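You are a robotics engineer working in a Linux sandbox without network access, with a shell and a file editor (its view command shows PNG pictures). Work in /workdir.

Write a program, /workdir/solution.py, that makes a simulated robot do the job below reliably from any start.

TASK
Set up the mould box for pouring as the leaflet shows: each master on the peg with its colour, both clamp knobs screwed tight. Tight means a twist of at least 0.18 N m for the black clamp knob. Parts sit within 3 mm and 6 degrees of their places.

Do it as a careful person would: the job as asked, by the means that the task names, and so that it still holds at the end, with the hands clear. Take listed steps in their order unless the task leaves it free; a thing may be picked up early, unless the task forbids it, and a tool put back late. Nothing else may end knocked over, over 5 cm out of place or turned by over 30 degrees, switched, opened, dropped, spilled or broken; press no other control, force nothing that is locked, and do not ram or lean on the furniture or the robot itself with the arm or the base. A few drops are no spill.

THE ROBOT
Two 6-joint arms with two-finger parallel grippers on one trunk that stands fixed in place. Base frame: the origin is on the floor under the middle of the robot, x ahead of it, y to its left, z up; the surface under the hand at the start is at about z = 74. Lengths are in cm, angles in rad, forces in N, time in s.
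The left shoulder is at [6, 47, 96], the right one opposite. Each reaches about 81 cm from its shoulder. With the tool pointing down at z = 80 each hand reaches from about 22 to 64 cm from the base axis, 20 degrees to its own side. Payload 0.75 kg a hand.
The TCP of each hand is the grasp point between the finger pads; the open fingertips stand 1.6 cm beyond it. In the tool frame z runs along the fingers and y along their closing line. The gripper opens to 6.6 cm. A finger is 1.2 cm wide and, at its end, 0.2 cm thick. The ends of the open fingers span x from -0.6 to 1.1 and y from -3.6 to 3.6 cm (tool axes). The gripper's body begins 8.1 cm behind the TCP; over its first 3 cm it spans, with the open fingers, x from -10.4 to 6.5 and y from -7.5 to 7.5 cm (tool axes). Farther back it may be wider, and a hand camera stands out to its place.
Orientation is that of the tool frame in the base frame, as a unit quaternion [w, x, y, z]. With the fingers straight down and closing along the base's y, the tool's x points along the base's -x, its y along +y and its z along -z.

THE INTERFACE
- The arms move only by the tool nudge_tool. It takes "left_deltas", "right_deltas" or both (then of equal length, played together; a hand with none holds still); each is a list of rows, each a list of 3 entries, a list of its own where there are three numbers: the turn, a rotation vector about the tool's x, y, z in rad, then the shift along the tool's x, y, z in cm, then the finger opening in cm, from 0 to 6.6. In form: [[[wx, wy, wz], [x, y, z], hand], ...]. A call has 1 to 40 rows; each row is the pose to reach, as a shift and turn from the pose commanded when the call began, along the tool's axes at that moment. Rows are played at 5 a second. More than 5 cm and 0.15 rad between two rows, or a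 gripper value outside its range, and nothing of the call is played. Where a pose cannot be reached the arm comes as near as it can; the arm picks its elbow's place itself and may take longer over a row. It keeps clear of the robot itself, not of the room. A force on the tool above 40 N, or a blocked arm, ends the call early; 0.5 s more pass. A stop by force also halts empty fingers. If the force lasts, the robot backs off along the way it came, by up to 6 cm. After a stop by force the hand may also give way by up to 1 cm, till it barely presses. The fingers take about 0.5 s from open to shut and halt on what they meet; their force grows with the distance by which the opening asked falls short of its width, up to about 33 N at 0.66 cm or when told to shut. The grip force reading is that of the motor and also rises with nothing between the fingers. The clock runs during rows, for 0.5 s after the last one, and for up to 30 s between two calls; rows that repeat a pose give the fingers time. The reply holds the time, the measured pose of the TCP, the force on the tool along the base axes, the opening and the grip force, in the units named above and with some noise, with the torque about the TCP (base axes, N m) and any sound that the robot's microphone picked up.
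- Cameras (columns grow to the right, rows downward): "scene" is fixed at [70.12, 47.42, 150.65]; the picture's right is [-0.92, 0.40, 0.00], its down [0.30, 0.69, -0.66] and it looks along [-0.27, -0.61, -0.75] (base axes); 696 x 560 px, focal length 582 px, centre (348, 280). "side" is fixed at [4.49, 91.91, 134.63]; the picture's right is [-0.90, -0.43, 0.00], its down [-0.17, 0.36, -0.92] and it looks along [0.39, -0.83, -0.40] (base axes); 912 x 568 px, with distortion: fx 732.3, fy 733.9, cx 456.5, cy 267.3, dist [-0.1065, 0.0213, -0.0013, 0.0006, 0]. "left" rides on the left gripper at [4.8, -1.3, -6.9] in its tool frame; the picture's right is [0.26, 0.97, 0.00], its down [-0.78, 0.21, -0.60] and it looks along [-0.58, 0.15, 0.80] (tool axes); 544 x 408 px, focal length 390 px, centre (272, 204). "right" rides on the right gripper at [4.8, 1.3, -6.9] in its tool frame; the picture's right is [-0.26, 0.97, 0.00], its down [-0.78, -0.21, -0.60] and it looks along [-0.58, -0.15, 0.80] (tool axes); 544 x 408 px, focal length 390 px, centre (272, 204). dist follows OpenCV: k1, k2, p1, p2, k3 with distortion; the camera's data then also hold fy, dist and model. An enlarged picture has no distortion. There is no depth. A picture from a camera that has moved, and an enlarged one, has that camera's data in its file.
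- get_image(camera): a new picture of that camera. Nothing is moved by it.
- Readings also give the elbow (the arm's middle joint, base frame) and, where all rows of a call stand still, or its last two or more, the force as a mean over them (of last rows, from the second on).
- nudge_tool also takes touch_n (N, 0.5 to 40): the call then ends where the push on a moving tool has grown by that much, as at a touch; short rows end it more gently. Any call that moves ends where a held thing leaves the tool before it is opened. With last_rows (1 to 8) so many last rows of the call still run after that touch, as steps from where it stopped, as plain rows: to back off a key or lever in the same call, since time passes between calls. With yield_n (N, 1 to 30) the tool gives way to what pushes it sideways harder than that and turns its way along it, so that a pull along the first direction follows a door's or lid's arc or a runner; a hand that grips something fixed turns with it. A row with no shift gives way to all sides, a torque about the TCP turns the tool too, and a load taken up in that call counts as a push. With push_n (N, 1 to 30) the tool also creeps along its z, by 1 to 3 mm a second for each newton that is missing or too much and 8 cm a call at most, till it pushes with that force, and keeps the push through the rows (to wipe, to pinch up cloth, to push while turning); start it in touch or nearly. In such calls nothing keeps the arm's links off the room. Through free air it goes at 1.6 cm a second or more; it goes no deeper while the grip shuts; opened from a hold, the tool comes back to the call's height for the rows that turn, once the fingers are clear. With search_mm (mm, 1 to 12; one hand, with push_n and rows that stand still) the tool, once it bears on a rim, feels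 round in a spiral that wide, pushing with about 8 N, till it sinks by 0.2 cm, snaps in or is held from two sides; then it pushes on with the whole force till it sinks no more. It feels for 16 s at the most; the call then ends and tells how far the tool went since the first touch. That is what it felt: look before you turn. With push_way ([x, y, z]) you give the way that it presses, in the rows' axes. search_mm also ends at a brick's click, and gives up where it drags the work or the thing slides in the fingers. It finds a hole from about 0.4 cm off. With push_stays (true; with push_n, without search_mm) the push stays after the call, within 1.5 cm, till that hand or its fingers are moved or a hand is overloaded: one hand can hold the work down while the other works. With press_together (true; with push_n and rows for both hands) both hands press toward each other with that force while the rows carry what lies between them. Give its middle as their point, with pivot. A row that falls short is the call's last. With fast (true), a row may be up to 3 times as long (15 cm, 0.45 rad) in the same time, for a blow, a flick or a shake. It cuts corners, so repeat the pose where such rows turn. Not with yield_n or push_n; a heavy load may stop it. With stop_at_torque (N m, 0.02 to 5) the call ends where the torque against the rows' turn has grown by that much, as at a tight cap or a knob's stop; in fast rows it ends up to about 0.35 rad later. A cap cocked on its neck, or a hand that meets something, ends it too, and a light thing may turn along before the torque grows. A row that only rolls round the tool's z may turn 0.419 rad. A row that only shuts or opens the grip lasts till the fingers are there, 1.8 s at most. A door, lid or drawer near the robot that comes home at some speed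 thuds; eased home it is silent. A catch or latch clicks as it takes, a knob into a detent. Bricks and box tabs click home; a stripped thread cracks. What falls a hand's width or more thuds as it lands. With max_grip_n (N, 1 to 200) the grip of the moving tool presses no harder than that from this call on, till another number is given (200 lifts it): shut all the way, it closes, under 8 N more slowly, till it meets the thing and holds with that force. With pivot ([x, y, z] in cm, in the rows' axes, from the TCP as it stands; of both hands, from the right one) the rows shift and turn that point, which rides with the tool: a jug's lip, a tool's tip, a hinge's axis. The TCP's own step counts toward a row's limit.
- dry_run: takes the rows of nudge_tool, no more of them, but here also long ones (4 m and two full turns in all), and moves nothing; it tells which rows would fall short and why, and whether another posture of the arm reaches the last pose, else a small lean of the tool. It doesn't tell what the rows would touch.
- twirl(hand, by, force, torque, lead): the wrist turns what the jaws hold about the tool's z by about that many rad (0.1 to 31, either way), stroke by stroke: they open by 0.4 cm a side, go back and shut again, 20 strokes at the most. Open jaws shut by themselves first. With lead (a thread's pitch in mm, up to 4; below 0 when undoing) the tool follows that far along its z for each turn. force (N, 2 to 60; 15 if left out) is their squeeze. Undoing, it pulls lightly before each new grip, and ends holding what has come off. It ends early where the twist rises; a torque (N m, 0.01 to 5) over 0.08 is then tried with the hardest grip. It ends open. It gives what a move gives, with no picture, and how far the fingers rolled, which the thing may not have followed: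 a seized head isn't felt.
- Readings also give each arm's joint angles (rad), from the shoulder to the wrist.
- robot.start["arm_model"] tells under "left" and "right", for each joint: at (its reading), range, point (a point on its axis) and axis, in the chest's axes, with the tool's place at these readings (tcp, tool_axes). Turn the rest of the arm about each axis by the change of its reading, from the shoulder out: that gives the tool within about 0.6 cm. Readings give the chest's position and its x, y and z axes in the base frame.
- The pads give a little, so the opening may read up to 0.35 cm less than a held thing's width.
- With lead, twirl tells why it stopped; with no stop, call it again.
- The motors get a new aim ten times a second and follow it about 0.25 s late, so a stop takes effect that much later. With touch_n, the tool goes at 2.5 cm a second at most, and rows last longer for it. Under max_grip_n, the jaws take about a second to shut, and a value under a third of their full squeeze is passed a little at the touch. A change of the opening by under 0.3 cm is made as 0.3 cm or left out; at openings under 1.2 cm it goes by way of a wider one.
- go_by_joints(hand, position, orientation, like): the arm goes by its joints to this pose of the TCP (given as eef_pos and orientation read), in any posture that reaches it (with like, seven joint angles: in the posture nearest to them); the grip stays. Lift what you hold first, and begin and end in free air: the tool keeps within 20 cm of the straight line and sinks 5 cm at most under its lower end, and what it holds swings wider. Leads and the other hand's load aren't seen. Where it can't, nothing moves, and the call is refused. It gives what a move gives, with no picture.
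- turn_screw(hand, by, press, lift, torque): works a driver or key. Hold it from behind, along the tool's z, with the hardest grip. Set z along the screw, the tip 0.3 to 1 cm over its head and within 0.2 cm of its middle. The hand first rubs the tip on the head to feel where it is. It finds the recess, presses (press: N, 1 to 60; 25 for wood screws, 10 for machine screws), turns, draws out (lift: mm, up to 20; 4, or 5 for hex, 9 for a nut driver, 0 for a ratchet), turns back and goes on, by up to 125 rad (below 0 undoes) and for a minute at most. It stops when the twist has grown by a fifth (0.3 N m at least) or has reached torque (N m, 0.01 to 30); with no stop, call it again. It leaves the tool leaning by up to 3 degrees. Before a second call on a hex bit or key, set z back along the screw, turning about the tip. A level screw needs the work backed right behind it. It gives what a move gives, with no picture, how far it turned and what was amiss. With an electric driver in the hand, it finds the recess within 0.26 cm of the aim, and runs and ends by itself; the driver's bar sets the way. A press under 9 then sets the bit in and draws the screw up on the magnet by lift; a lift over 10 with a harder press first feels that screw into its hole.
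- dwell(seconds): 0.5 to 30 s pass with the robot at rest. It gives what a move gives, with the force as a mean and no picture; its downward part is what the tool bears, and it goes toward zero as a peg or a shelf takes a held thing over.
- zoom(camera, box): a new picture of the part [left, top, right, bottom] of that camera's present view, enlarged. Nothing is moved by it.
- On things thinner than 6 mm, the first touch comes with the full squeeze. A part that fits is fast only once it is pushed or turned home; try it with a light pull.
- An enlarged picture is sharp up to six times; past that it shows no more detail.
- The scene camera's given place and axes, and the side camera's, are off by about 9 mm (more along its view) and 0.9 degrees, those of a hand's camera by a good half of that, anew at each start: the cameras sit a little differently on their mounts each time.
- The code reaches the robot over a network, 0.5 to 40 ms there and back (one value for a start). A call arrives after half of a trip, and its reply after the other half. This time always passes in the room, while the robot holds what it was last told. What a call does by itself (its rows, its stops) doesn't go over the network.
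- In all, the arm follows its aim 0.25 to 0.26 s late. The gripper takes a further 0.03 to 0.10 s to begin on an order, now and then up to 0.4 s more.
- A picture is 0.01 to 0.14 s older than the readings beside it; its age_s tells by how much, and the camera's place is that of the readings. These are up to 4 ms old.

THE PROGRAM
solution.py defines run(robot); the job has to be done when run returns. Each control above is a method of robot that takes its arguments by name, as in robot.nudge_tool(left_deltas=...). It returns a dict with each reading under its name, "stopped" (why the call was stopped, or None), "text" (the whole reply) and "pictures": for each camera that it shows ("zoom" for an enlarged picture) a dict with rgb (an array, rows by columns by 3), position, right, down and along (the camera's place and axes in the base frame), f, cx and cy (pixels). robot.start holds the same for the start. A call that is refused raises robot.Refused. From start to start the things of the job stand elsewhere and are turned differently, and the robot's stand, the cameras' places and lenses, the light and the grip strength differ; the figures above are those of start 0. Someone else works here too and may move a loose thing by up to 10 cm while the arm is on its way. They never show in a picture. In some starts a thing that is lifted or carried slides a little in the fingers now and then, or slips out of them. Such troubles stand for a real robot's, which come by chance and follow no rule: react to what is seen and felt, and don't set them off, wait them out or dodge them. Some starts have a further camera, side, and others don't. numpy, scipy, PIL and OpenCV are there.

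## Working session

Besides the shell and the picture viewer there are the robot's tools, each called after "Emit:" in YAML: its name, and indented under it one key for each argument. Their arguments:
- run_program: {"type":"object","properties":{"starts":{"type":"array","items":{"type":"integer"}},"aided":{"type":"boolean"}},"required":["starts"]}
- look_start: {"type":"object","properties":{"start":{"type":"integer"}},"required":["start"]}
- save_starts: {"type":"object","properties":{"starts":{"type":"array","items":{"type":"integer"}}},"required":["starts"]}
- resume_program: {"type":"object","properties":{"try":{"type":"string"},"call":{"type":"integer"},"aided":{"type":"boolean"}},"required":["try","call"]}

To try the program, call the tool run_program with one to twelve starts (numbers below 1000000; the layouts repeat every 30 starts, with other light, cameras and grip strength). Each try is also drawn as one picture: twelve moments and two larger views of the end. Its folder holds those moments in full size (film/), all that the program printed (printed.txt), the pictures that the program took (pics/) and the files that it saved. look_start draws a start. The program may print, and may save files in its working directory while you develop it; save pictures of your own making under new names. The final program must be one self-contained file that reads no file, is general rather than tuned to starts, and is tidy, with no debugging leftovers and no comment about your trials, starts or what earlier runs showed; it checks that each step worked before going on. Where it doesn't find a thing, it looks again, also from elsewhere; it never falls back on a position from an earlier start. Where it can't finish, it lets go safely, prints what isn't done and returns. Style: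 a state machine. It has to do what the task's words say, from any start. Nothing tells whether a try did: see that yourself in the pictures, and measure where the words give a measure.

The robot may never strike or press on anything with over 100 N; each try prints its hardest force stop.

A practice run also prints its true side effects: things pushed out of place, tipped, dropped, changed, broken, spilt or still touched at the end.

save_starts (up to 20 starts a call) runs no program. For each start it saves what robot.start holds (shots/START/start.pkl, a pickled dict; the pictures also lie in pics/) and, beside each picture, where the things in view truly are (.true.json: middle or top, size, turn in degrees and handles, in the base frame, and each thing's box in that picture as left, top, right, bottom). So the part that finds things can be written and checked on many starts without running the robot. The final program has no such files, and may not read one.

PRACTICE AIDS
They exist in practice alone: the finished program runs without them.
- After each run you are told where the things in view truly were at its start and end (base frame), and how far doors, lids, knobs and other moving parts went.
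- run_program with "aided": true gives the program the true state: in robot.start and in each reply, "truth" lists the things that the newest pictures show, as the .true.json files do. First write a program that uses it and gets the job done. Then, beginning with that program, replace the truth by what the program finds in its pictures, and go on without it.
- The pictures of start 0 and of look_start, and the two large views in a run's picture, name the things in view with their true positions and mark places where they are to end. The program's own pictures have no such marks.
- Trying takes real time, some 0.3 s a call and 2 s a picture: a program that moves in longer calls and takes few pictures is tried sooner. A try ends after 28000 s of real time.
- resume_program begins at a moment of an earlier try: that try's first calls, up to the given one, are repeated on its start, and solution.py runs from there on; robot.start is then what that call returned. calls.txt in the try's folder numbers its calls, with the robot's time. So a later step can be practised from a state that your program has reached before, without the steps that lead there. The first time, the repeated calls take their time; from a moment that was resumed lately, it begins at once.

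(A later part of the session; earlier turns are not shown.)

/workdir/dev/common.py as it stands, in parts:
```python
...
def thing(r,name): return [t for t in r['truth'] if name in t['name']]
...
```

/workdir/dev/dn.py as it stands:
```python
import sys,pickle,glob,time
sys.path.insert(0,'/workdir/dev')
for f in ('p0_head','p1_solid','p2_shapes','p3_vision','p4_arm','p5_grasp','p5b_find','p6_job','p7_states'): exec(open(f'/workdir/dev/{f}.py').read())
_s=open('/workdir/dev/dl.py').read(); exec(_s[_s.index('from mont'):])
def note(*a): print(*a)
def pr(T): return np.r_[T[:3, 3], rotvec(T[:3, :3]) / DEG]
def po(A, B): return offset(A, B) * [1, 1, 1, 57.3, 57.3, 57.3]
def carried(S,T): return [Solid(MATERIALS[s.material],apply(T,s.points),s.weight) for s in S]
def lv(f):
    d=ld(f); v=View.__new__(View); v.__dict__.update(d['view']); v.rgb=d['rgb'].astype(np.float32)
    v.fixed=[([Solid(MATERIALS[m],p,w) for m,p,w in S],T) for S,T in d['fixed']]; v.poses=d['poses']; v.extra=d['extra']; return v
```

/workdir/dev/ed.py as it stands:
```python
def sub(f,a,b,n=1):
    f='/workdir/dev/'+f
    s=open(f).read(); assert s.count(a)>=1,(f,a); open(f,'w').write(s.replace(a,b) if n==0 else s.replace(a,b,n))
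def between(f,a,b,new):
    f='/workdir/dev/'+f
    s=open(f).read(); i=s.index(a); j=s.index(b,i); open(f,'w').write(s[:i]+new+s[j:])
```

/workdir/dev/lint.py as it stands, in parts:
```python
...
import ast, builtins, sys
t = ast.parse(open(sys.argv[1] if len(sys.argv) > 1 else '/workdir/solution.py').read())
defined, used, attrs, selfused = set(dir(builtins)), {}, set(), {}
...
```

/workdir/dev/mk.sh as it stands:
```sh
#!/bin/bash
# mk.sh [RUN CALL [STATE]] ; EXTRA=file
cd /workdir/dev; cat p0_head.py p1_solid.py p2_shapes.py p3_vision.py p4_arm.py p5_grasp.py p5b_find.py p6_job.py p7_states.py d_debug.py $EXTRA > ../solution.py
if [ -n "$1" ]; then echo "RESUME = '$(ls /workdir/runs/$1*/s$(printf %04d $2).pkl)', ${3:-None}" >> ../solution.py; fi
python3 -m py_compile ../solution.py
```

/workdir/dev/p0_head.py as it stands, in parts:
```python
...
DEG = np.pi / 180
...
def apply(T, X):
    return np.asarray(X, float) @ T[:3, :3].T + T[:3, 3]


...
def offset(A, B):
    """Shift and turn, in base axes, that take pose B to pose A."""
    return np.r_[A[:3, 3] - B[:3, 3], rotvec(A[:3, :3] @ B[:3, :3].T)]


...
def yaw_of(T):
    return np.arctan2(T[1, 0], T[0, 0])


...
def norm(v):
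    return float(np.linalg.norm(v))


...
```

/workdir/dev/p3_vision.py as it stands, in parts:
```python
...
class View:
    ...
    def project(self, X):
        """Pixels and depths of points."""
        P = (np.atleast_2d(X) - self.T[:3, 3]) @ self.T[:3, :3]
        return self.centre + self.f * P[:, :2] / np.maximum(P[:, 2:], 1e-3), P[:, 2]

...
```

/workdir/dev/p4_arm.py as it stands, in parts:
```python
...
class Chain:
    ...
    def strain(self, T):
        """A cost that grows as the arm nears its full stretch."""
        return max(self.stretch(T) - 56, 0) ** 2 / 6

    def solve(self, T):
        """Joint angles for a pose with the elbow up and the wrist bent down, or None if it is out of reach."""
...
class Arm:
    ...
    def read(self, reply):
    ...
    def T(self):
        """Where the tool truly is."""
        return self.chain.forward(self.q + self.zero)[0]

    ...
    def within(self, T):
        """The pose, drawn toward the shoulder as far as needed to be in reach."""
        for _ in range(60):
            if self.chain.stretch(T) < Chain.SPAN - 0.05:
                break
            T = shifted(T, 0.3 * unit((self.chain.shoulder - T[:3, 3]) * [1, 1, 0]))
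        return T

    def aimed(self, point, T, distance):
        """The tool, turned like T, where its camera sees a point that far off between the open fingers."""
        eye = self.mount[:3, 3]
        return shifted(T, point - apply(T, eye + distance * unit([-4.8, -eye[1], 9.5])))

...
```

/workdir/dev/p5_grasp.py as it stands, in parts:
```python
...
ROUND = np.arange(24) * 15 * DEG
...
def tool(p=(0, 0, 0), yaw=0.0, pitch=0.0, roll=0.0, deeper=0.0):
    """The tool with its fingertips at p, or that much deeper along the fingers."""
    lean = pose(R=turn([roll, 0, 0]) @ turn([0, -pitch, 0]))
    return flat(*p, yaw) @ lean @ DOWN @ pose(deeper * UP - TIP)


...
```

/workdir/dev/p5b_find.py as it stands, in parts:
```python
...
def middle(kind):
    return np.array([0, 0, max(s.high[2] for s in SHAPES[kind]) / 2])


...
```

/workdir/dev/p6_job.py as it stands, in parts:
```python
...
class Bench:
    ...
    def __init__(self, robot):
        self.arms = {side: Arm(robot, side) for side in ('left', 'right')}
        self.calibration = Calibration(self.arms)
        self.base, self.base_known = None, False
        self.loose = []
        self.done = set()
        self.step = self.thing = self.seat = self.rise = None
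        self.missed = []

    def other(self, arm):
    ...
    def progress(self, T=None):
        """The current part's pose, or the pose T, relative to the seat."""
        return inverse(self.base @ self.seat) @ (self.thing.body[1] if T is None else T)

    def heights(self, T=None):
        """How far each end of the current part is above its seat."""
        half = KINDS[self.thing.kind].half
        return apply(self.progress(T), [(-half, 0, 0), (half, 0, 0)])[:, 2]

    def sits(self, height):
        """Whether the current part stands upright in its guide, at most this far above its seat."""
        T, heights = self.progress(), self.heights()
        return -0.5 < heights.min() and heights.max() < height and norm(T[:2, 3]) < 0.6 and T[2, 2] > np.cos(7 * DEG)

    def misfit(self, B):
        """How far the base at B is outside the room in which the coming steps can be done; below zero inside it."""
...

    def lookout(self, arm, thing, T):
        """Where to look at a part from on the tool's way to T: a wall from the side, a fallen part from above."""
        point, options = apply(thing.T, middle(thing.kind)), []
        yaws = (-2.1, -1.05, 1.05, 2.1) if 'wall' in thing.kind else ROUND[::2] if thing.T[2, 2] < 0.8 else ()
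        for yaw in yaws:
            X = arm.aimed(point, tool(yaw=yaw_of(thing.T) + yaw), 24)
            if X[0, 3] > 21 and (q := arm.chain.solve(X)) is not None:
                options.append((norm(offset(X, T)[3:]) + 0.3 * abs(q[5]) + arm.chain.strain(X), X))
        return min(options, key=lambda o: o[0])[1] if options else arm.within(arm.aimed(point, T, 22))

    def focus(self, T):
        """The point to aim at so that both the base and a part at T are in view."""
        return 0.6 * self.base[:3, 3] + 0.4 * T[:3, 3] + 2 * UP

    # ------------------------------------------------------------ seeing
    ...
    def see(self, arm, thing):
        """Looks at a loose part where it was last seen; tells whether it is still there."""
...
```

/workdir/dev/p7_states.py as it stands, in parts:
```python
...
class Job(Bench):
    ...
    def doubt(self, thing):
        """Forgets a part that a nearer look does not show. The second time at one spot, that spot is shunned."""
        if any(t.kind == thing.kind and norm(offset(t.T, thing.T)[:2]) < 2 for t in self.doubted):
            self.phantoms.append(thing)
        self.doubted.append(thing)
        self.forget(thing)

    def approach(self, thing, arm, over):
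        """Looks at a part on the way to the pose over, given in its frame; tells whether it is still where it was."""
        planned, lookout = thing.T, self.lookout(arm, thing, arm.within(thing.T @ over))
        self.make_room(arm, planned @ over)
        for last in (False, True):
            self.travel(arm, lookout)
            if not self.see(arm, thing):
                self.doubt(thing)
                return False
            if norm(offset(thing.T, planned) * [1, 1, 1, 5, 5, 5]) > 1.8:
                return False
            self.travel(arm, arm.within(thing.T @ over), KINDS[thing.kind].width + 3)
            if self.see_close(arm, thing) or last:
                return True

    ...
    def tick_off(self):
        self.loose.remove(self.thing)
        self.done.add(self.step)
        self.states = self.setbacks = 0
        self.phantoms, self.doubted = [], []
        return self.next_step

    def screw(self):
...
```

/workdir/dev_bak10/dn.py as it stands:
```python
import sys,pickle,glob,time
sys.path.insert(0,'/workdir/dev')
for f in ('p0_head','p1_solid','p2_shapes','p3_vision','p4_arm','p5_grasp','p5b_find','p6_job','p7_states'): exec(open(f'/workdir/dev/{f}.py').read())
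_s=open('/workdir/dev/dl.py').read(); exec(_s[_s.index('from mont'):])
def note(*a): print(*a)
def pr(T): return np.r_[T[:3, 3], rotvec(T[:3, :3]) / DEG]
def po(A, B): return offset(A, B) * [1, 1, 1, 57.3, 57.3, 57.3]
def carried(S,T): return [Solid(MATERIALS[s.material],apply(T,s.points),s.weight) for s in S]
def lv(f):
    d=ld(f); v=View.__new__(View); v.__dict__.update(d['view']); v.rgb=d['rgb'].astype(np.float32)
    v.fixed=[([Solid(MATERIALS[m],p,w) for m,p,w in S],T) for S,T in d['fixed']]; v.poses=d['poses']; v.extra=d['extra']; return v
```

View /workdir/runs/048_start90/film.png

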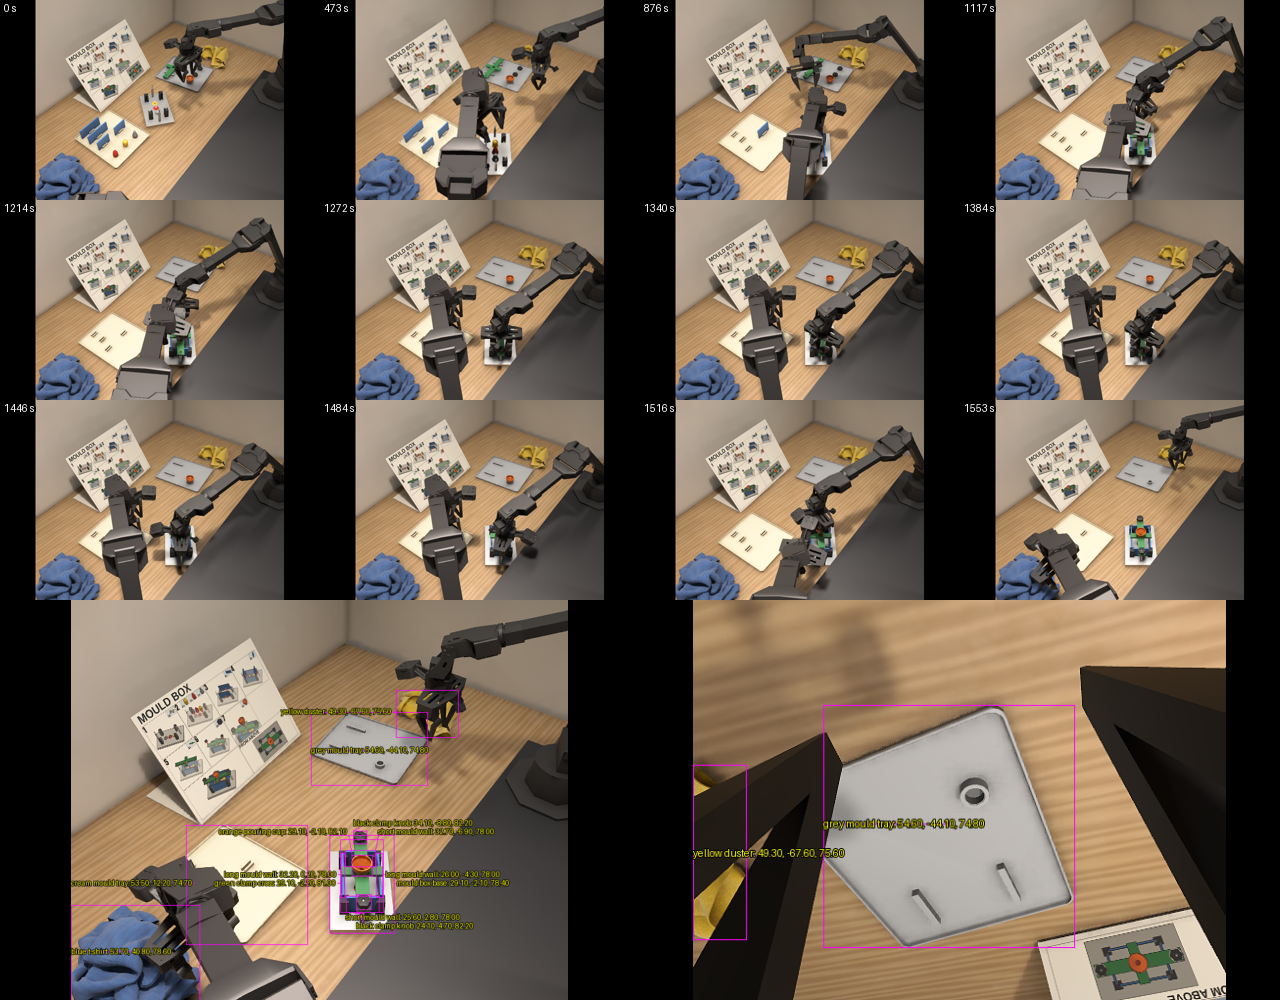

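```bash
cd /workdir; ./l 048_start90 335 800 | grep -E "== |plan |see |FOUND|NO PLAN|dragged|convincing long" | cut -c1-170 | head -70
```

```text
 340.6 == check call 262 cpu 64 v88
 340.6 == tick_off call 265 cpu 64 v91
 340.6 == next_step call 265 cpu 64 v91
 340.6 == pick call 265 cpu 64 v91
 340.6 NO PLAN [66.66 16.92 74.6 -1.26 -1.45 90.91] [29.01 3.39 75.47 0.03 -0.24 -52.96] 0 {}
 340.6 == draw_tray call 265 cpu 64 v91
 340.6 plan short wall left tip [0. 0. 3.] way [0. 0. -1.] lean 0.0 56.985
 345.9 see short wall 0.803 76 [-0.02 -0.06 0.14 0.04 0.13 -0.23]
 350.1 see close short wall 0.698 116 [-0.04 0.03 -0.03 -0.05 -0.07 -0.17]
 355.7 dragged [0.2 0.15 -0.01 -0.02 -0.58 0.35] [5.7, -2.9, -0.9]
 358.8 == pick call 279 cpu 65 v93
 358.8 plan long wall left tip [0. 0. 3.] way [-0.41 0. -0.91] lean -7.5 58.14
 367.3 convincing long wall [63.8 17.27 74.58 92.62] 0.982 110 1.0 0.199 [(19, 17), (24, 24)] [0. 0.05]
 367.3 convincing long wall [63.8 17.27 74.58 92.62] 0.982 110 1.0 0.199 [(19, 17), (24, 24)] [0. 0.05]
 367.3 convincing long wall [63.8 17.27 74.58 92.62] 0.982 110 1.0 0.199 [(19, 17), (24, 24)] [0. 0.05]
 367.3 convincing long wall [63.8 17.27 74.59 92.62] 0.982 110 1.0 0.199 [(19, 17), (24, 24)] [0. 0.05]
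 367.3 convincing long wall [63.8 17.27 74.59 92.62] 0.982 110 1.0 0.199 [(19, 17), (24, 24)] [0. 0.05]
 367.3 see long wall NOT
 367.3 == survey call 283 cpu 66 v94
 372.2 convincing long wall [63.8 17.32 74.59 92.31] 0.962 79 1.0 0.863 [(10, 10), (10, 10)] [0. 0.]
 372.2 FOUND long wall [63.8 17.32 74.59 -1.53 -1.65 92.31] true (([-0.51, -1.31, -0.19]), [10.9, 0.5, 5.2])
 372.2 == next_step call 286 cpu 69 v95
 372.2 == pick call 286 cpu 69 v95
 372.2 plan long wall left tip [0. 0. 3.] way [-0.41 0. -0.91] lean -7.5 57.877
 380.4 convincing long wall [63.79 17.26 74.49 92.6] 0.844 109 1.0 0.242 [(19, 5), (24, 24)] [0. 0.08]
 380.4 convincing long wall [63.79 17.26 74.49 92.6] 0.844 109 1.0 0.242 [(19, 5), (24, 24)] [0. 0.08]
 380.4 convincing long wall [63.79 17.26 74.49 92.6] 0.844 109 1.0 0.242 [(19, 5), (24, 24)] [0. 0.08]
 380.4 convincing long wall [63.79 17.26 74.49 92.6] 0.844 109 1.0 0.242 [(19, 5), (24, 24)] [0. 0.08]
 380.4 convincing long wall [63.79 17.26 74.49 92.6] 0.844 109 1.0 0.242 [(19, 5), (24, 24)] [0. 0.08]
 380.4 see long wall NOT
 380.4 == survey call 289 cpu 70 v96
 384.5 convincing long wall [63.8 17.28 74.56 92.28] 0.925 80 1.0 0.856 [(11, 11), (10, 10)] [0. 0.]
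 384.5 convincing long wall [63.8 17.28 74.56 92.25] 0.925 80 1.0 0.854 [(11, 11), (10, 10)] [0. 0.]
 384.5 convincing long wall [63.8 17.28 74.56 92.27] 0.925 80 1.0 0.856 [(11, 11), (10, 10)] [0. 0.]
 388.7 convincing long wall [63.76 17.4 74.58 92.31] 0.901 101 1.0 0.78 [(14, 14), (14, 14)] [0. 0.]
 388.7 convincing long wall [63.76 17.4 74.58 92.3] 0.901 101 1.0 0.78 [(14, 14), (14, 14)] [0. 0.]
 388.7 convincing long wall [63.76 17.4 74.58 92.32] 0.901 101 1.0 0.78 [(14, 14), (14, 14)] [0. 0.]
 394.0 convincing long wall [63.84 17.33 74.34 92.62] 1.0 63 0.766 0.762 [(0, 0), (11, 11)] [0. 0.]
 394.0 convincing long wall [63.73 19.5 74.37 92.35] 0.789 76 0.978 0.589 [(2, 0), (11, 8)] [0. 0.]
 400.9 convincing long wall [63.82 17.18 74.34 92.3] 1.0 74 1.0 0.623 [(10, 10), (9, 9)] [0. 0.]
 400.9 convincing long wall [63.81 17.19 74.36 92.34] 1.0 74 1.0 0.621 [(11, 11), (8, 8)] [0. 0.]
 400.9 convincing long wall [63.82 17.18 74.34 92.31] 1.0 74 1.0 0.621 [(11, 11), (8, 8)] [0. 0.]
 409.3 convincing long wall [63.82 17.28 74.56 92.43] 1.0 69 1.0 0.863 [(9, 9), (8, 8)] [0. 0.]
 409.3 convincing long wall [63.82 17.28 74.56 92.43] 1.0 69 1.0 0.863 [(9, 9), (8, 8)] [0. 0.]
 409.3 convincing long wall [63.92 19.15 74.32 92.57] 0.696 69 1.0 0.697 [(11, 3), (8, 3)] [0.96 0.]
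 409.3 convincing long wall [53.62 6.51 74.41 92.49] 0.871 31 0.684 0.552 [(0, 0), (8, 8)] [0. 0.]
 415.4 convincing long wall [64.1 17.3 74.31 92.33] 0.852 61 0.899 0.831 [(10, 9), (0, 0)] [0. 0.]
 415.4 convincing long wall [64.1 17.3 74.3 92.34] 0.852 61 0.899 0.831 [(10, 9), (0, 0)] [0. 0.]
 419.2 convincing long wall [63.82 17.38 74.71 92.69] 0.898 88 0.983 0.858 [(14, 14), (12, 12)] [0. 0.]
 419.2 convincing long wall [63.82 17.38 74.71 92.7] 0.898 88 0.983 0.858 [(14, 14), (12, 12)] [0. 0.]
 424.4 convincing long wall [64.37 17.24 74.23 92.24] 0.867 60 0.947 0.829 [(10, 9), (0, 0)] [0. 0.]
 424.4 convincing long wall [64.1 17.28 74.48 92.6] 0.845 58 0.938 0.82 [(10, 8), (0, 0)] [0. 0.]
 424.4 convincing long wall [64.29 17.25 74.31 92.31] 0.867 60 0.944 0.831 [(10, 9), (0, 0)] [0. 0.]
 424.4 convincing long wall [64.3 17.24 74.3 92.18] 0.867 60 0.949 0.829 [(10, 9), (0, 0)] [0. 0.]
 429.9 convincing long wall [63.93 17.16 74.39 92.22] 1.0 71 1.0 0.791 [(9, 9), (9, 9)] [0. 0.]
 429.9 convincing long wall [63.95 17.15 74.36 92.16] 1.0 71 1.0 0.789 [(9, 9), (9, 9)] [0. 0.]
 429.9 convincing long wall [63.93 17.16 74.38 92.21] 1.0 71 1.0 0.789 [(9, 9), (9, 9)] [0. 0.]
 429.9 convincing long wall [63.89 19.16 74.32 92.57] 0.69 71 1.0 0.632 [(10, 1), (9, 4)] [0.97 0.]
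 438.8 convincing long wall [64.02 17.02 74.49 92.1] 0.898 59 1.0 0.847 [(9, 9), (9, 9)] [0. 0.]
 438.8 convincing long wall [63.96 17.04 74.54 92.61] 0.898 59 1.0 0.854 [(9, 9), (9, 9)] [0. 0.]
 438.8 convincing long wall [63.99 17.02 74.51 92.14] 0.898 59 1.0 0.847 [(9, 9), (9, 9)] [0. 0.]
 438.8 convincing long wall [63.98 17.04 74.52 92.61] 0.898 59 1.0 0.854 [(9, 9), (9, 9)] [0. 0.]
 456.9 convincing long wall [64.29 17.14 74.24 93.07] 0.909 55 1.0 0.861 [(9, 9), (9, 9)] [0. 0.]
 456.9 convincing long wall [64.31 17.15 74.23 93.31] 0.909 55 1.0 0.859 [(9, 9), (9, 9)] [0. 0.]
 456.9 convincing long wall [64.29 17.14 74.24 93.07] 0.909 55 1.0 0.861 [(9, 9), (9, 9)] [0. 0.]
 456.9 convincing long wall [64.24 17.12 74.28 93.18] 0.909 55 1.0 0.861 [(9, 9), (9, 9)] [0. 0.]
 460.6 convincing long wall [63.91 16.81 74.34 92.] 0.919 62 1.0 0.836 [(10, 10), (10, 10)] [0. 0.]
 460.6 convincing long wall [64.08 16.73 74.21 91.76] 0.919 62 1.0 0.841 [(11, 11), (10, 10)] [0. 0.]
 460.6 convincing long wall [63.96 16.79 74.3 91.9] 0.919 62 1.0 0.836 [(11, 11), (10, 10)] [0. 0.]
 460.6 convincing long wall [63.69 16.91 74.49 92.52] 0.919 62 1.0 0.831 [(10, 10), (10, 10)] [0. 0.]
```

```bash
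cd /workdir; ./l 048_start90 460 800 | grep -E "== (pick|survey)|plan |see " | cut -c1-120; ./v 048_start90 2 640 93 95; cd dev; cat > n3.py <<'E'
exec(open('/workdir/dev/rp.py').read())
v=lv(glob.glob('/workdir/runs/048_start90/v093*.pkl')[0]); T=v.poses[0]
for p in [(-4,0,4),(0,0,4),(4,0,4),(-4,0,1.5),(0,0,1.5),(4,0,1.5)]:
    u=v.project(apply(T,p))[0][0].round().astype(int); c=v.rgb[u[1]-2:u[1]+3,u[0]-2:u[0]+3].mean((0,1)); L=np.log(c+12); print(c,L[0]-L[1],L[1]-L[2])
E
python3 n3.py
```

```text
 494.2 == survey call 335 cpu 128 v118
 498.3 == pick call 337 cpu 132 v119
 498.3 plan long wall left tip [0. 0. 3.] way [-0.41 0. -0.91] lean -7.5 57.809
 506.4 see long wall NOT
 506.4 == survey call 340 cpu 132 v120
 619.1 == survey call 386 cpu 189 v142
 623.2 == pick call 388 cpu 191 v143
 623.2 plan long wall left tip [0. 0. 3.] way [-0.41 0. -0.91] lean -7.5 57.831
 629.7 see long wall NOT
 629.7 == survey call 391 cpu 191 v144
 647.3 == pick call 398 cpu 206 v147
 647.3 plan long wall left tip [0. 0. 3.] way [-0.21 0. -0.98] lean -7.5 58.465
 656.5 see long wall NOT
 656.5 == survey call 400 cpu 207 v148
 776.7 == survey call 446 cpu 268 v170
 780.8 == pick call 448 cpu 272 v171
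 780.8 plan long wall left tip [0. 0. 3.] way [-0.41 0. -0.91] lean -7.5 57.84
 789.0 see long wall 0.972 107 [0.02 -0.08 -0.07 -0.1 0.33 0.26]
 792.7 see close long wall 0.979 140 [0.09 -0.1 0.02 0. -1.34 -0.07]
[182.96 179.08 175.04] 0.020102024 0.021369934
[172.36 171.08 171.8 ] 0.0069670677 -0.0039248466
[140.48 135.04 126.28] 0.036328793 0.06142378
[180.2  173.8  165.76] 0.03386545 0.04423666
[156.36 152.44 149.76] 0.023558617 0.016431808
[151.16 144.44 132.88] 0.042058945 0.07676649
```

View /workdir/pics/a.png

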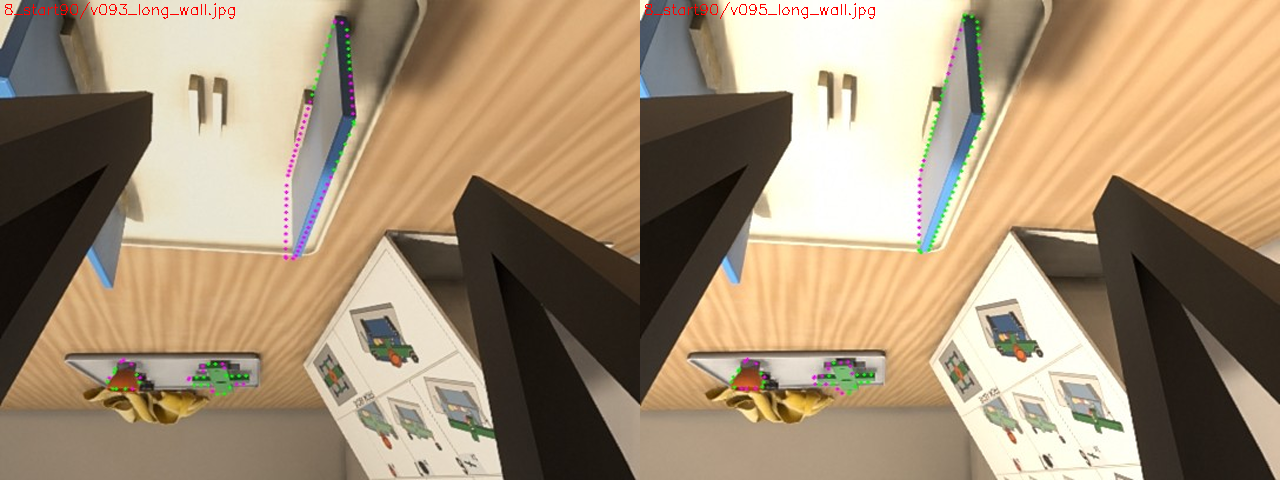

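```bash
cd /workdir/dev; python3 - <<'E'
from ed import *
s=open('p6_job.py').read()
a=s.index("    def lookout(self, arm, thing, T):"); b=s.index("    def focus(self, T):")
s=s[:a]+'''    def lookout(self, arm, thing, T):
        """Where to look at a part from on the tool's way to T: a wall from the side, a fallen part from above.

        Places from which it was sought in vain come last.
        """
        point, wall = apply(thing.T, middle(thing.kind)), 'wall' in thing.kind
        options = [(8 if wall or thing.T[2, 2] < 0.8 else 0, arm.within(arm.aimed(point, T, 22)))]
        for yaw, pitch in itertools.product((-2.1, -1.05, 1.05, 2.1) if wall else ROUND[::2], (0, 0.2)):
            X = arm.aimed(point, tool(yaw=yaw_of(thing.T) + yaw, pitch=pitch), 24)
            if X[0, 3] > 21 and (q := arm.chain.solve(X)) is not None:
                options.append((norm(offset(X, T)[3:]) + 0.3 * abs(q[5]) + arm.chain.strain(X) + 8 * pitch, X))
        return min(options, key=lambda o: o[0] + 10 * sum(norm(offset(o[1], X)[3:]) < 0.7 for X in self.in_vain))[1]

'''+s[b:]
open('p6_job.py','w').write(s)
sub('p6_job.py', "        self.missed = []\n", "        self.missed, self.in_vain = [], []  # tool poses at which a grasp, or a look, failed\n")
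sub('p6_job.py', """        T, heights = self.progress(), self.heights()
        return -0.5 < heights.min() and heights.max() < height and norm(T[:2, 3]) < 0.6 and T[2, 2] > np.cos(7 * DEG)
""", """        T, heights = self.progress(), self.heights()
        aside = norm(T[:2, 3] * [0.5 if 'wall' in self.thing.kind else 1, 1])  # the posts hide a wall's ends
        return -0.5 < heights.min() and heights.max() < height and aside < 0.6 and T[2, 2] > np.cos(7 * DEG)
""")
sub('p7_states.py', """            if not self.see(arm, thing):
                self.doubt(thing)
""", """            if not self.see(arm, thing):
                self.in_vain.append(lookout)
                self.doubt(thing)
""")
sub('p7_states.py', """        self.phantoms, self.doubted = [], []
        return self.next_step
""", """        self.phantoms, self.doubted, self.in_vain = [], [], []
        return self.next_step
""")
E
./mk.sh; cd ..; python3 dev/lint.py; cat dev/h1.py | head -30; for r in runs/04[78]*; do echo $r $(grep -c "see .* NOT" $r/log.txt) $(grep -c "== survey" $r/log.txt) $(grep -c "NO PLAN" $r/log.txt); done | tr '\n' ';'
```

```text
undefined {} {'get_image': 2062, '__dict__': 2044}
unused ['run'] ['LAGS']
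import sys,pickle,glob,time,os
os.chdir('/tmp'); sys.path.insert(0,'/workdir')
import solution as S
from solution import *
class Rb:
    Refused=KeyError
    start=pickle.load(open(sorted(glob.glob('/workdir/shots/*/start.pkl'))[0],'rb'))
def job(base):
    j=Job(Rb); j.base=flat(base[0],base[1],PLATE,base[2]*DEG); j.step=0; return j
def lie(kind,x,y,yaw,tilt,floor=TABLE):
    T=pose(R=turn([0,0,yaw*DEG])@turn([0,tilt*DEG,0]))
    return shifted(T,np.r_[[x,y]-apply(T,middle(kind))[:2],floor-lowest([(SHAPES[kind],T)])])
def trial(j,kind,T):
    j.step=[k for k,_ in STEPS].index(kind); j.done=set(range(j.step))
    t=Thing(kind,T); j.thing=t; j.loose=[t]; t0=time.time(); p=j.plan(t)
    if p is None: return 'none',time.time()-t0
    arm,g,_=p; X=T@g
    r=min(j.rests(arm,kind,g),key=lambda r:r[0]) if askew(kind,g) else None
    return (arm.side,round(np.arccos(-g[2,2])/DEG),'lean',round(np.arccos(-X[2,2])/DEG),'end tilt',r and round(np.arccos((r[1]@inverse(g))[2,2].clip(-1,1))/DEG),round(time.time()-t0,1))
if __name__=='__main__':
    j=job((30.1,0.7,151))
    for yaw in range(0,360,45): print(yaw,trial(j,'yellow master',lie('yellow master',33,25.7,yaw,92)))
    arm=j.arms['left']
    for pitch in (-40,50):
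        print(pitch,[None if (q:=arm.chain.solve(tool((33,25,75),yaw,pitch*DEG))) is None else tuple((q[3:]).round(1).tolist()) for yaw in ROUND[::2]], room_below(tool((33,25,75),0,pitch*DEG)))
    print(arm.chain.low,arm.chain.high)
runs/047_start84 0 2 0;runs/047_start85 0 1 0;runs/047_start86 0 2 0;runs/047_start87 12 27 4;runs/047_start88 0 3 0;runs/047_start89 0 2 1;runs/048_start90 5 10 1;runs/048_start91 0 2 1;runs/048_start92 1 4 1;runs/048_start93 0 2 0;runs/048_start94 1 3 0;runs/048_start95 0 2 0;runs/048_start96 0 2 1;runs/048_start97 0 2 0;
```

```bash
cd /workdir; for r in 048_start92 048_start94; do ./l $r | grep -B3 -A5 "see .* NOT" | grep -E "plan |see |FOUND|convinc" | cut -c1-150 | uniq; echo; done; grep -h "wrung" runs/04[78]*/log.txt | awk '{print $3}' | sort -n | uniq -c | tr '\n' ';'
```

```text
 318.7 convincing long wall [64.19 16.13 74.52 96.72] 0.717 113 1.0 0.528 [(7, 0), (9, 5)] [0. 0.85]
 318.7 convincing long wall [64.19 16.14 74.52 96.72] 0.717 113 1.0 0.528 [(7, 0), (9, 5)] [0. 0.85]
 318.7 see long wall NOT
 323.7 convincing long wall [64.02 18.96 74.53 96.93] 0.899 79 1.0 0.886 [(10, 10), (11, 11)] [0. 0.]
 323.7 FOUND long wall [64.02 18.96 74.53 -1.4 -1.68 96.93] true (([-0.33, -0.35, -0.13]), [10.9, 0.5, 5.2])

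 279.9 convincing long wall [66.68 24.94 74.31 89.4] 0.896 115 1.0 0.75 [(10, 10), (8, 3)] [0. 0.12]
 279.9 convincing long wall [66.68 24.94 74.31 89.42] 0.896 115 1.0 0.75 [(10, 10), (8, 3)] [0. 0.12]
 279.9 convincing long wall [66.68 24.94 74.31 89.4] 0.896 115 1.0 0.75 [(10, 10), (8, 3)] [0. 0.12]
 279.9 see long wall NOT
 284.6 convincing long wall [66.62 25.21 74.45 89.48] 0.899 79 1.0 0.896 [(10, 10), (10, 10)] [0. 0.]
 284.6 FOUND long wall [66.62 25.21 74.45 -1.44 -1.75 89.48] true (([-0.83, 0.29, -0.04]), [10.9, 0.5, 5.2])

      1 0.08;      1 0.10;      1 0.36;     12 0.37;     29 0.38;     14 0.39;     14 0.40;      4 0.41;      4 0.42;      3 0.43;      1 0.44;      1 0.45;
```

```bash
cd /workdir; rm -rf dev_bak11; mkdir dev_bak11; cp dev/p[0-7]*.py dev/d_debug.py dev_bak11/; cat > dev/fin.py <<'E'
import re,sys
parts='p0_head p1_solid p2_shapes p3_vision p4_arm p5_grasp p5b_find p6_job p7_states'.split()
s='\n\n\n'.join(open(f'/workdir/dev/{p}.py').read().strip('\n') for p in parts)+'\n'
s=''.join(l for l in s.splitlines(True) if not l.rstrip().endswith('#D'))
s=re.sub(r'\n{3,}(?=    )','\n\n',s); s=re.sub(r'\n{4,}','\n\n\n',s)
open(sys.argv[1] if len(sys.argv)>1 else '/workdir/solution.py','w').write(s)
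E
python3 dev/fin.py /tmp/final.py; wc /tmp/final.py; awk 'length>120 {print FILENAME":"FNR": "$0}' /tmp/final.py | cut -c15-; cat dev/lint.py
```

```text
 1976 12382 97609 /tmp/final.py
193:     root = [(x, y, z) for x, z in ((-1.8, -3.3), (2.1, -3.3), (-2.7, -6.5), (3.1, -4.6), (3.1, -6.5)) for y in (0.85, 2.9)]
198: HAND_BODY = [block('finger', (-3.2, 6.0), (-7.5, 7.5), (-15, -8.1)), block('finger', (-10.6, -3.2), (-2.6, 2.6), (-15, -8.1)),
251:                       lathe('yellow', [(0.91, 0.5), (1.121, 0.751), (1.121, 2.59), (0.988, 3.0), (0.72, 3.3), (0.3, 3.5)])],
254:     'cross': [block('green', (-9.72, 9.72), (-1.4, 1.4), (0, 0.78)), block('green', (-1.09, 1.09), (-4.41, 4.41), (0, 0.78))],
438:                 self.T = moved(self.T, np.linalg.solve(self.information, weighted @ gap - prior @ offset(self.T, guess)))
466:             outlines = [Outline(view, solids, moved(guess, link @ self.x), others) for view, link in zip(views, self.LINKS)]
517:         inner, outer = (cv2.remap(view.logs, (pixels + k * outline.normal[pick]).astype(np.float32), None, cv2.INTER_NEAREST,
524:         if len(best) < count and entry[0] > least and all(norm(entry[2] - b[2]) > 3 * step or abs(entry[1] - b[1]) > 0.3 for b in best):
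532:     same = [MATERIALS.index(m) for m in (('grey', 'black', 'steel', 'finger') if material in ('grey', 'black') else (material,))]
841:         """Finds where the camera sits on the hand, from the outline of the open fingers; tells whether that fits well."""
853:             best = max((Fit(*task, (), reaches, start) for start in starts), key=lambda fit: fit.support + 0.3 * tips(fit))
884:             return offset(arm.chain.forward(arm.q + x[self.SLOTS[arm.side]])[0] @ seen, flat(x[12], x[13], PLATE, x[14]))
905: Kind.__doc__ = """width: the opening of the fingers on the part; entry: its rise above the seat where it meets its guide;
974:         return [(abs(pitch) / 12 + abs(x) / (2.5 if 'long' in kind else 1) + (2.2 - depth), tool((x, 0, WALL_TOP - depth), yaw, pitch * DEG))
975:                 for yaw in (0, np.pi) for pitch in (0, 12, -12, 24, -24) for x in (0, 1.3, -1.3) for depth in (2.2, 1.5)]
1023:     beyond = [filling(view, [BEYOND], fit.T @ pose((side * (solids[0].high[0] + 1), 0, 0)), [(solids, fit.T), *others])[1]
1037:             fit = Fit(view, solids, start, spread_of(kind, start, 1, 0.5, 0.15 if tilt else 0.02, 0.2), others, (12, 6, 3, 3))
1049:     best = max((Fit(view, solids, T, spread, others) for T in starts), key=lambda f: f.support * min(f.count, 150), default=None)
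1067: PLATFORM = [block('black', (-30, 17), (-70, 70), (TABLE, 83.3)), block('black', (-30, 9.6), (-70, 70), (83.3, 110))], np.eye(4)
1112:             spread = axes @ np.diag(np.square([0.25, across, 0.3, firm if self.arm else swing, max(swing, firm), firm])) @ axes.T
1248:                 if arm.chain.solve(X) is not None and lowest(body) > CRUISE and X[0, 3] > 18 and clearance(body, taken) > 2.9:
1415:                     cost = 0.6 * rise + 0.6 / gap + 0.2 * abs(q[5]) + 0.1 * abs(q[5] - arm.q[5]) + blind + arm.chain.strain(T)
1427:         """Ways to set a part, held askew, on the table beside the box, upright if it can be: (cost, the tool's pose)."""
1466:             if q is None or abs(q[5]) > 2.9 or room_below(T) < 0 or arm.chain.solve(self.raised(arm, back(T, 4))) is None:
1474:                     seating[alike] = min((e[0] for e in ends(arm, thing.kind, grasp)), default=None) if thing is self.thing else 0
1480:         """Ways to take hold of the box: (cost, the tool's pose in the base's frame, the opening, what is in the way)."""
1508:                     if arm.chain.solve(shifted(end, 5 * UP)) is not None and clearance([hand(end, width + 1.4)], [PLATFORM]) > 0.5:
1509:                         strain = arm.chain.strain(T) + arm.chain.strain(end) + 0.2 * abs(arm.chain.solve(shifted(end, 5 * UP))[5])
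1562:         spots = SPOTS if self.base is None else [self.base[:2, 3], *sorted(SPOTS, key=lambda s: norm(s - self.base[:2, 3]))]
1565:             fit = view and (self.base is not None and self.fit_base(view) or search_base(view, self.assembly(), spot, [PLATFORM]))
1637:         radius, fallen = 0.8 * KINDS[kind].half + 1.5, self.setbacks and self.step is not None and kind == STEPS[self.step][0]
1645:             rival = kind in LOOK_ALIKE and search(view, LOOK_ALIKE[kind], np.r_[fit.T[:2, 3], point[2]], radius, self.around())
1817:             if kind.entry - self.heights().max() >= (0.35 if arm.bearing < 8 else 0.65) and norm(self.progress()[:2, 3]) < 0.5:
1832:         if thing.kind != 'knob' and self.measure(arm) and not self.sits((KINDS[thing.kind].entry + self.rise) / 2 + 0.1):
1837:         roomy = (arm.width + more for more in (2.4, 1.9, 1.4, 1.1) if clearance([hand(arm.T, arm.width + more)], self.box()) > 0.15)
1843:         """Looks whether the part sits in its place. If looks from other sides agree that it does not, it is taken up again."""
"""names used but never defined; self attributes/methods never set"""
import ast, builtins, sys
t = ast.parse(open(sys.argv[1] if len(sys.argv) > 1 else '/workdir/solution.py').read())
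defined, used, attrs, selfused = set(dir(builtins)), {}, set(), {}
for n in ast.walk(t):
    if isinstance(n, (ast.FunctionDef, ast.ClassDef)): defined.add(n.name); attrs.add(n.name)
    elif isinstance(n, ast.arg): defined.add(n.arg)
    elif isinstance(n, ast.alias): defined.add((n.asname or n.name).split('.')[0])
    elif isinstance(n, ast.ExceptHandler) and n.name: defined.add(n.name)
    elif isinstance(n, ast.Name):
        if isinstance(n.ctx, ast.Store): defined.add(n.id); attrs.add(n.id)
        else: used.setdefault(n.id, n.lineno)
    elif isinstance(n, ast.Attribute):
        if isinstance(n.ctx, ast.Store): attrs.add(n.attr)
        elif isinstance(n.value, ast.Name) and n.value.id in ('self', 'arm', 'thing', 'view', 'job', 'fit'): selfused.setdefault(n.attr, n.lineno)
print('undefined', {k: v for k, v in used.items() if k not in defined}, {k: v for k, v in selfused.items() if k not in attrs})
allattr = {n.attr for n in ast.walk(t) if isinstance(n, ast.Attribute) and isinstance(n.ctx, ast.Load)}
print('unused', [n.name for n in ast.walk(t) if isinstance(n, ast.FunctionDef) and n.name not in used and n.name not in allattr and not n.name.startswith('__')],
      [x.id for n in t.body if isinstance(n, ast.Assign) for x in ast.walk(n) if isinstance(x, ast.Name) and isinstance(x.ctx, ast.Store) and x.id not in used])
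```

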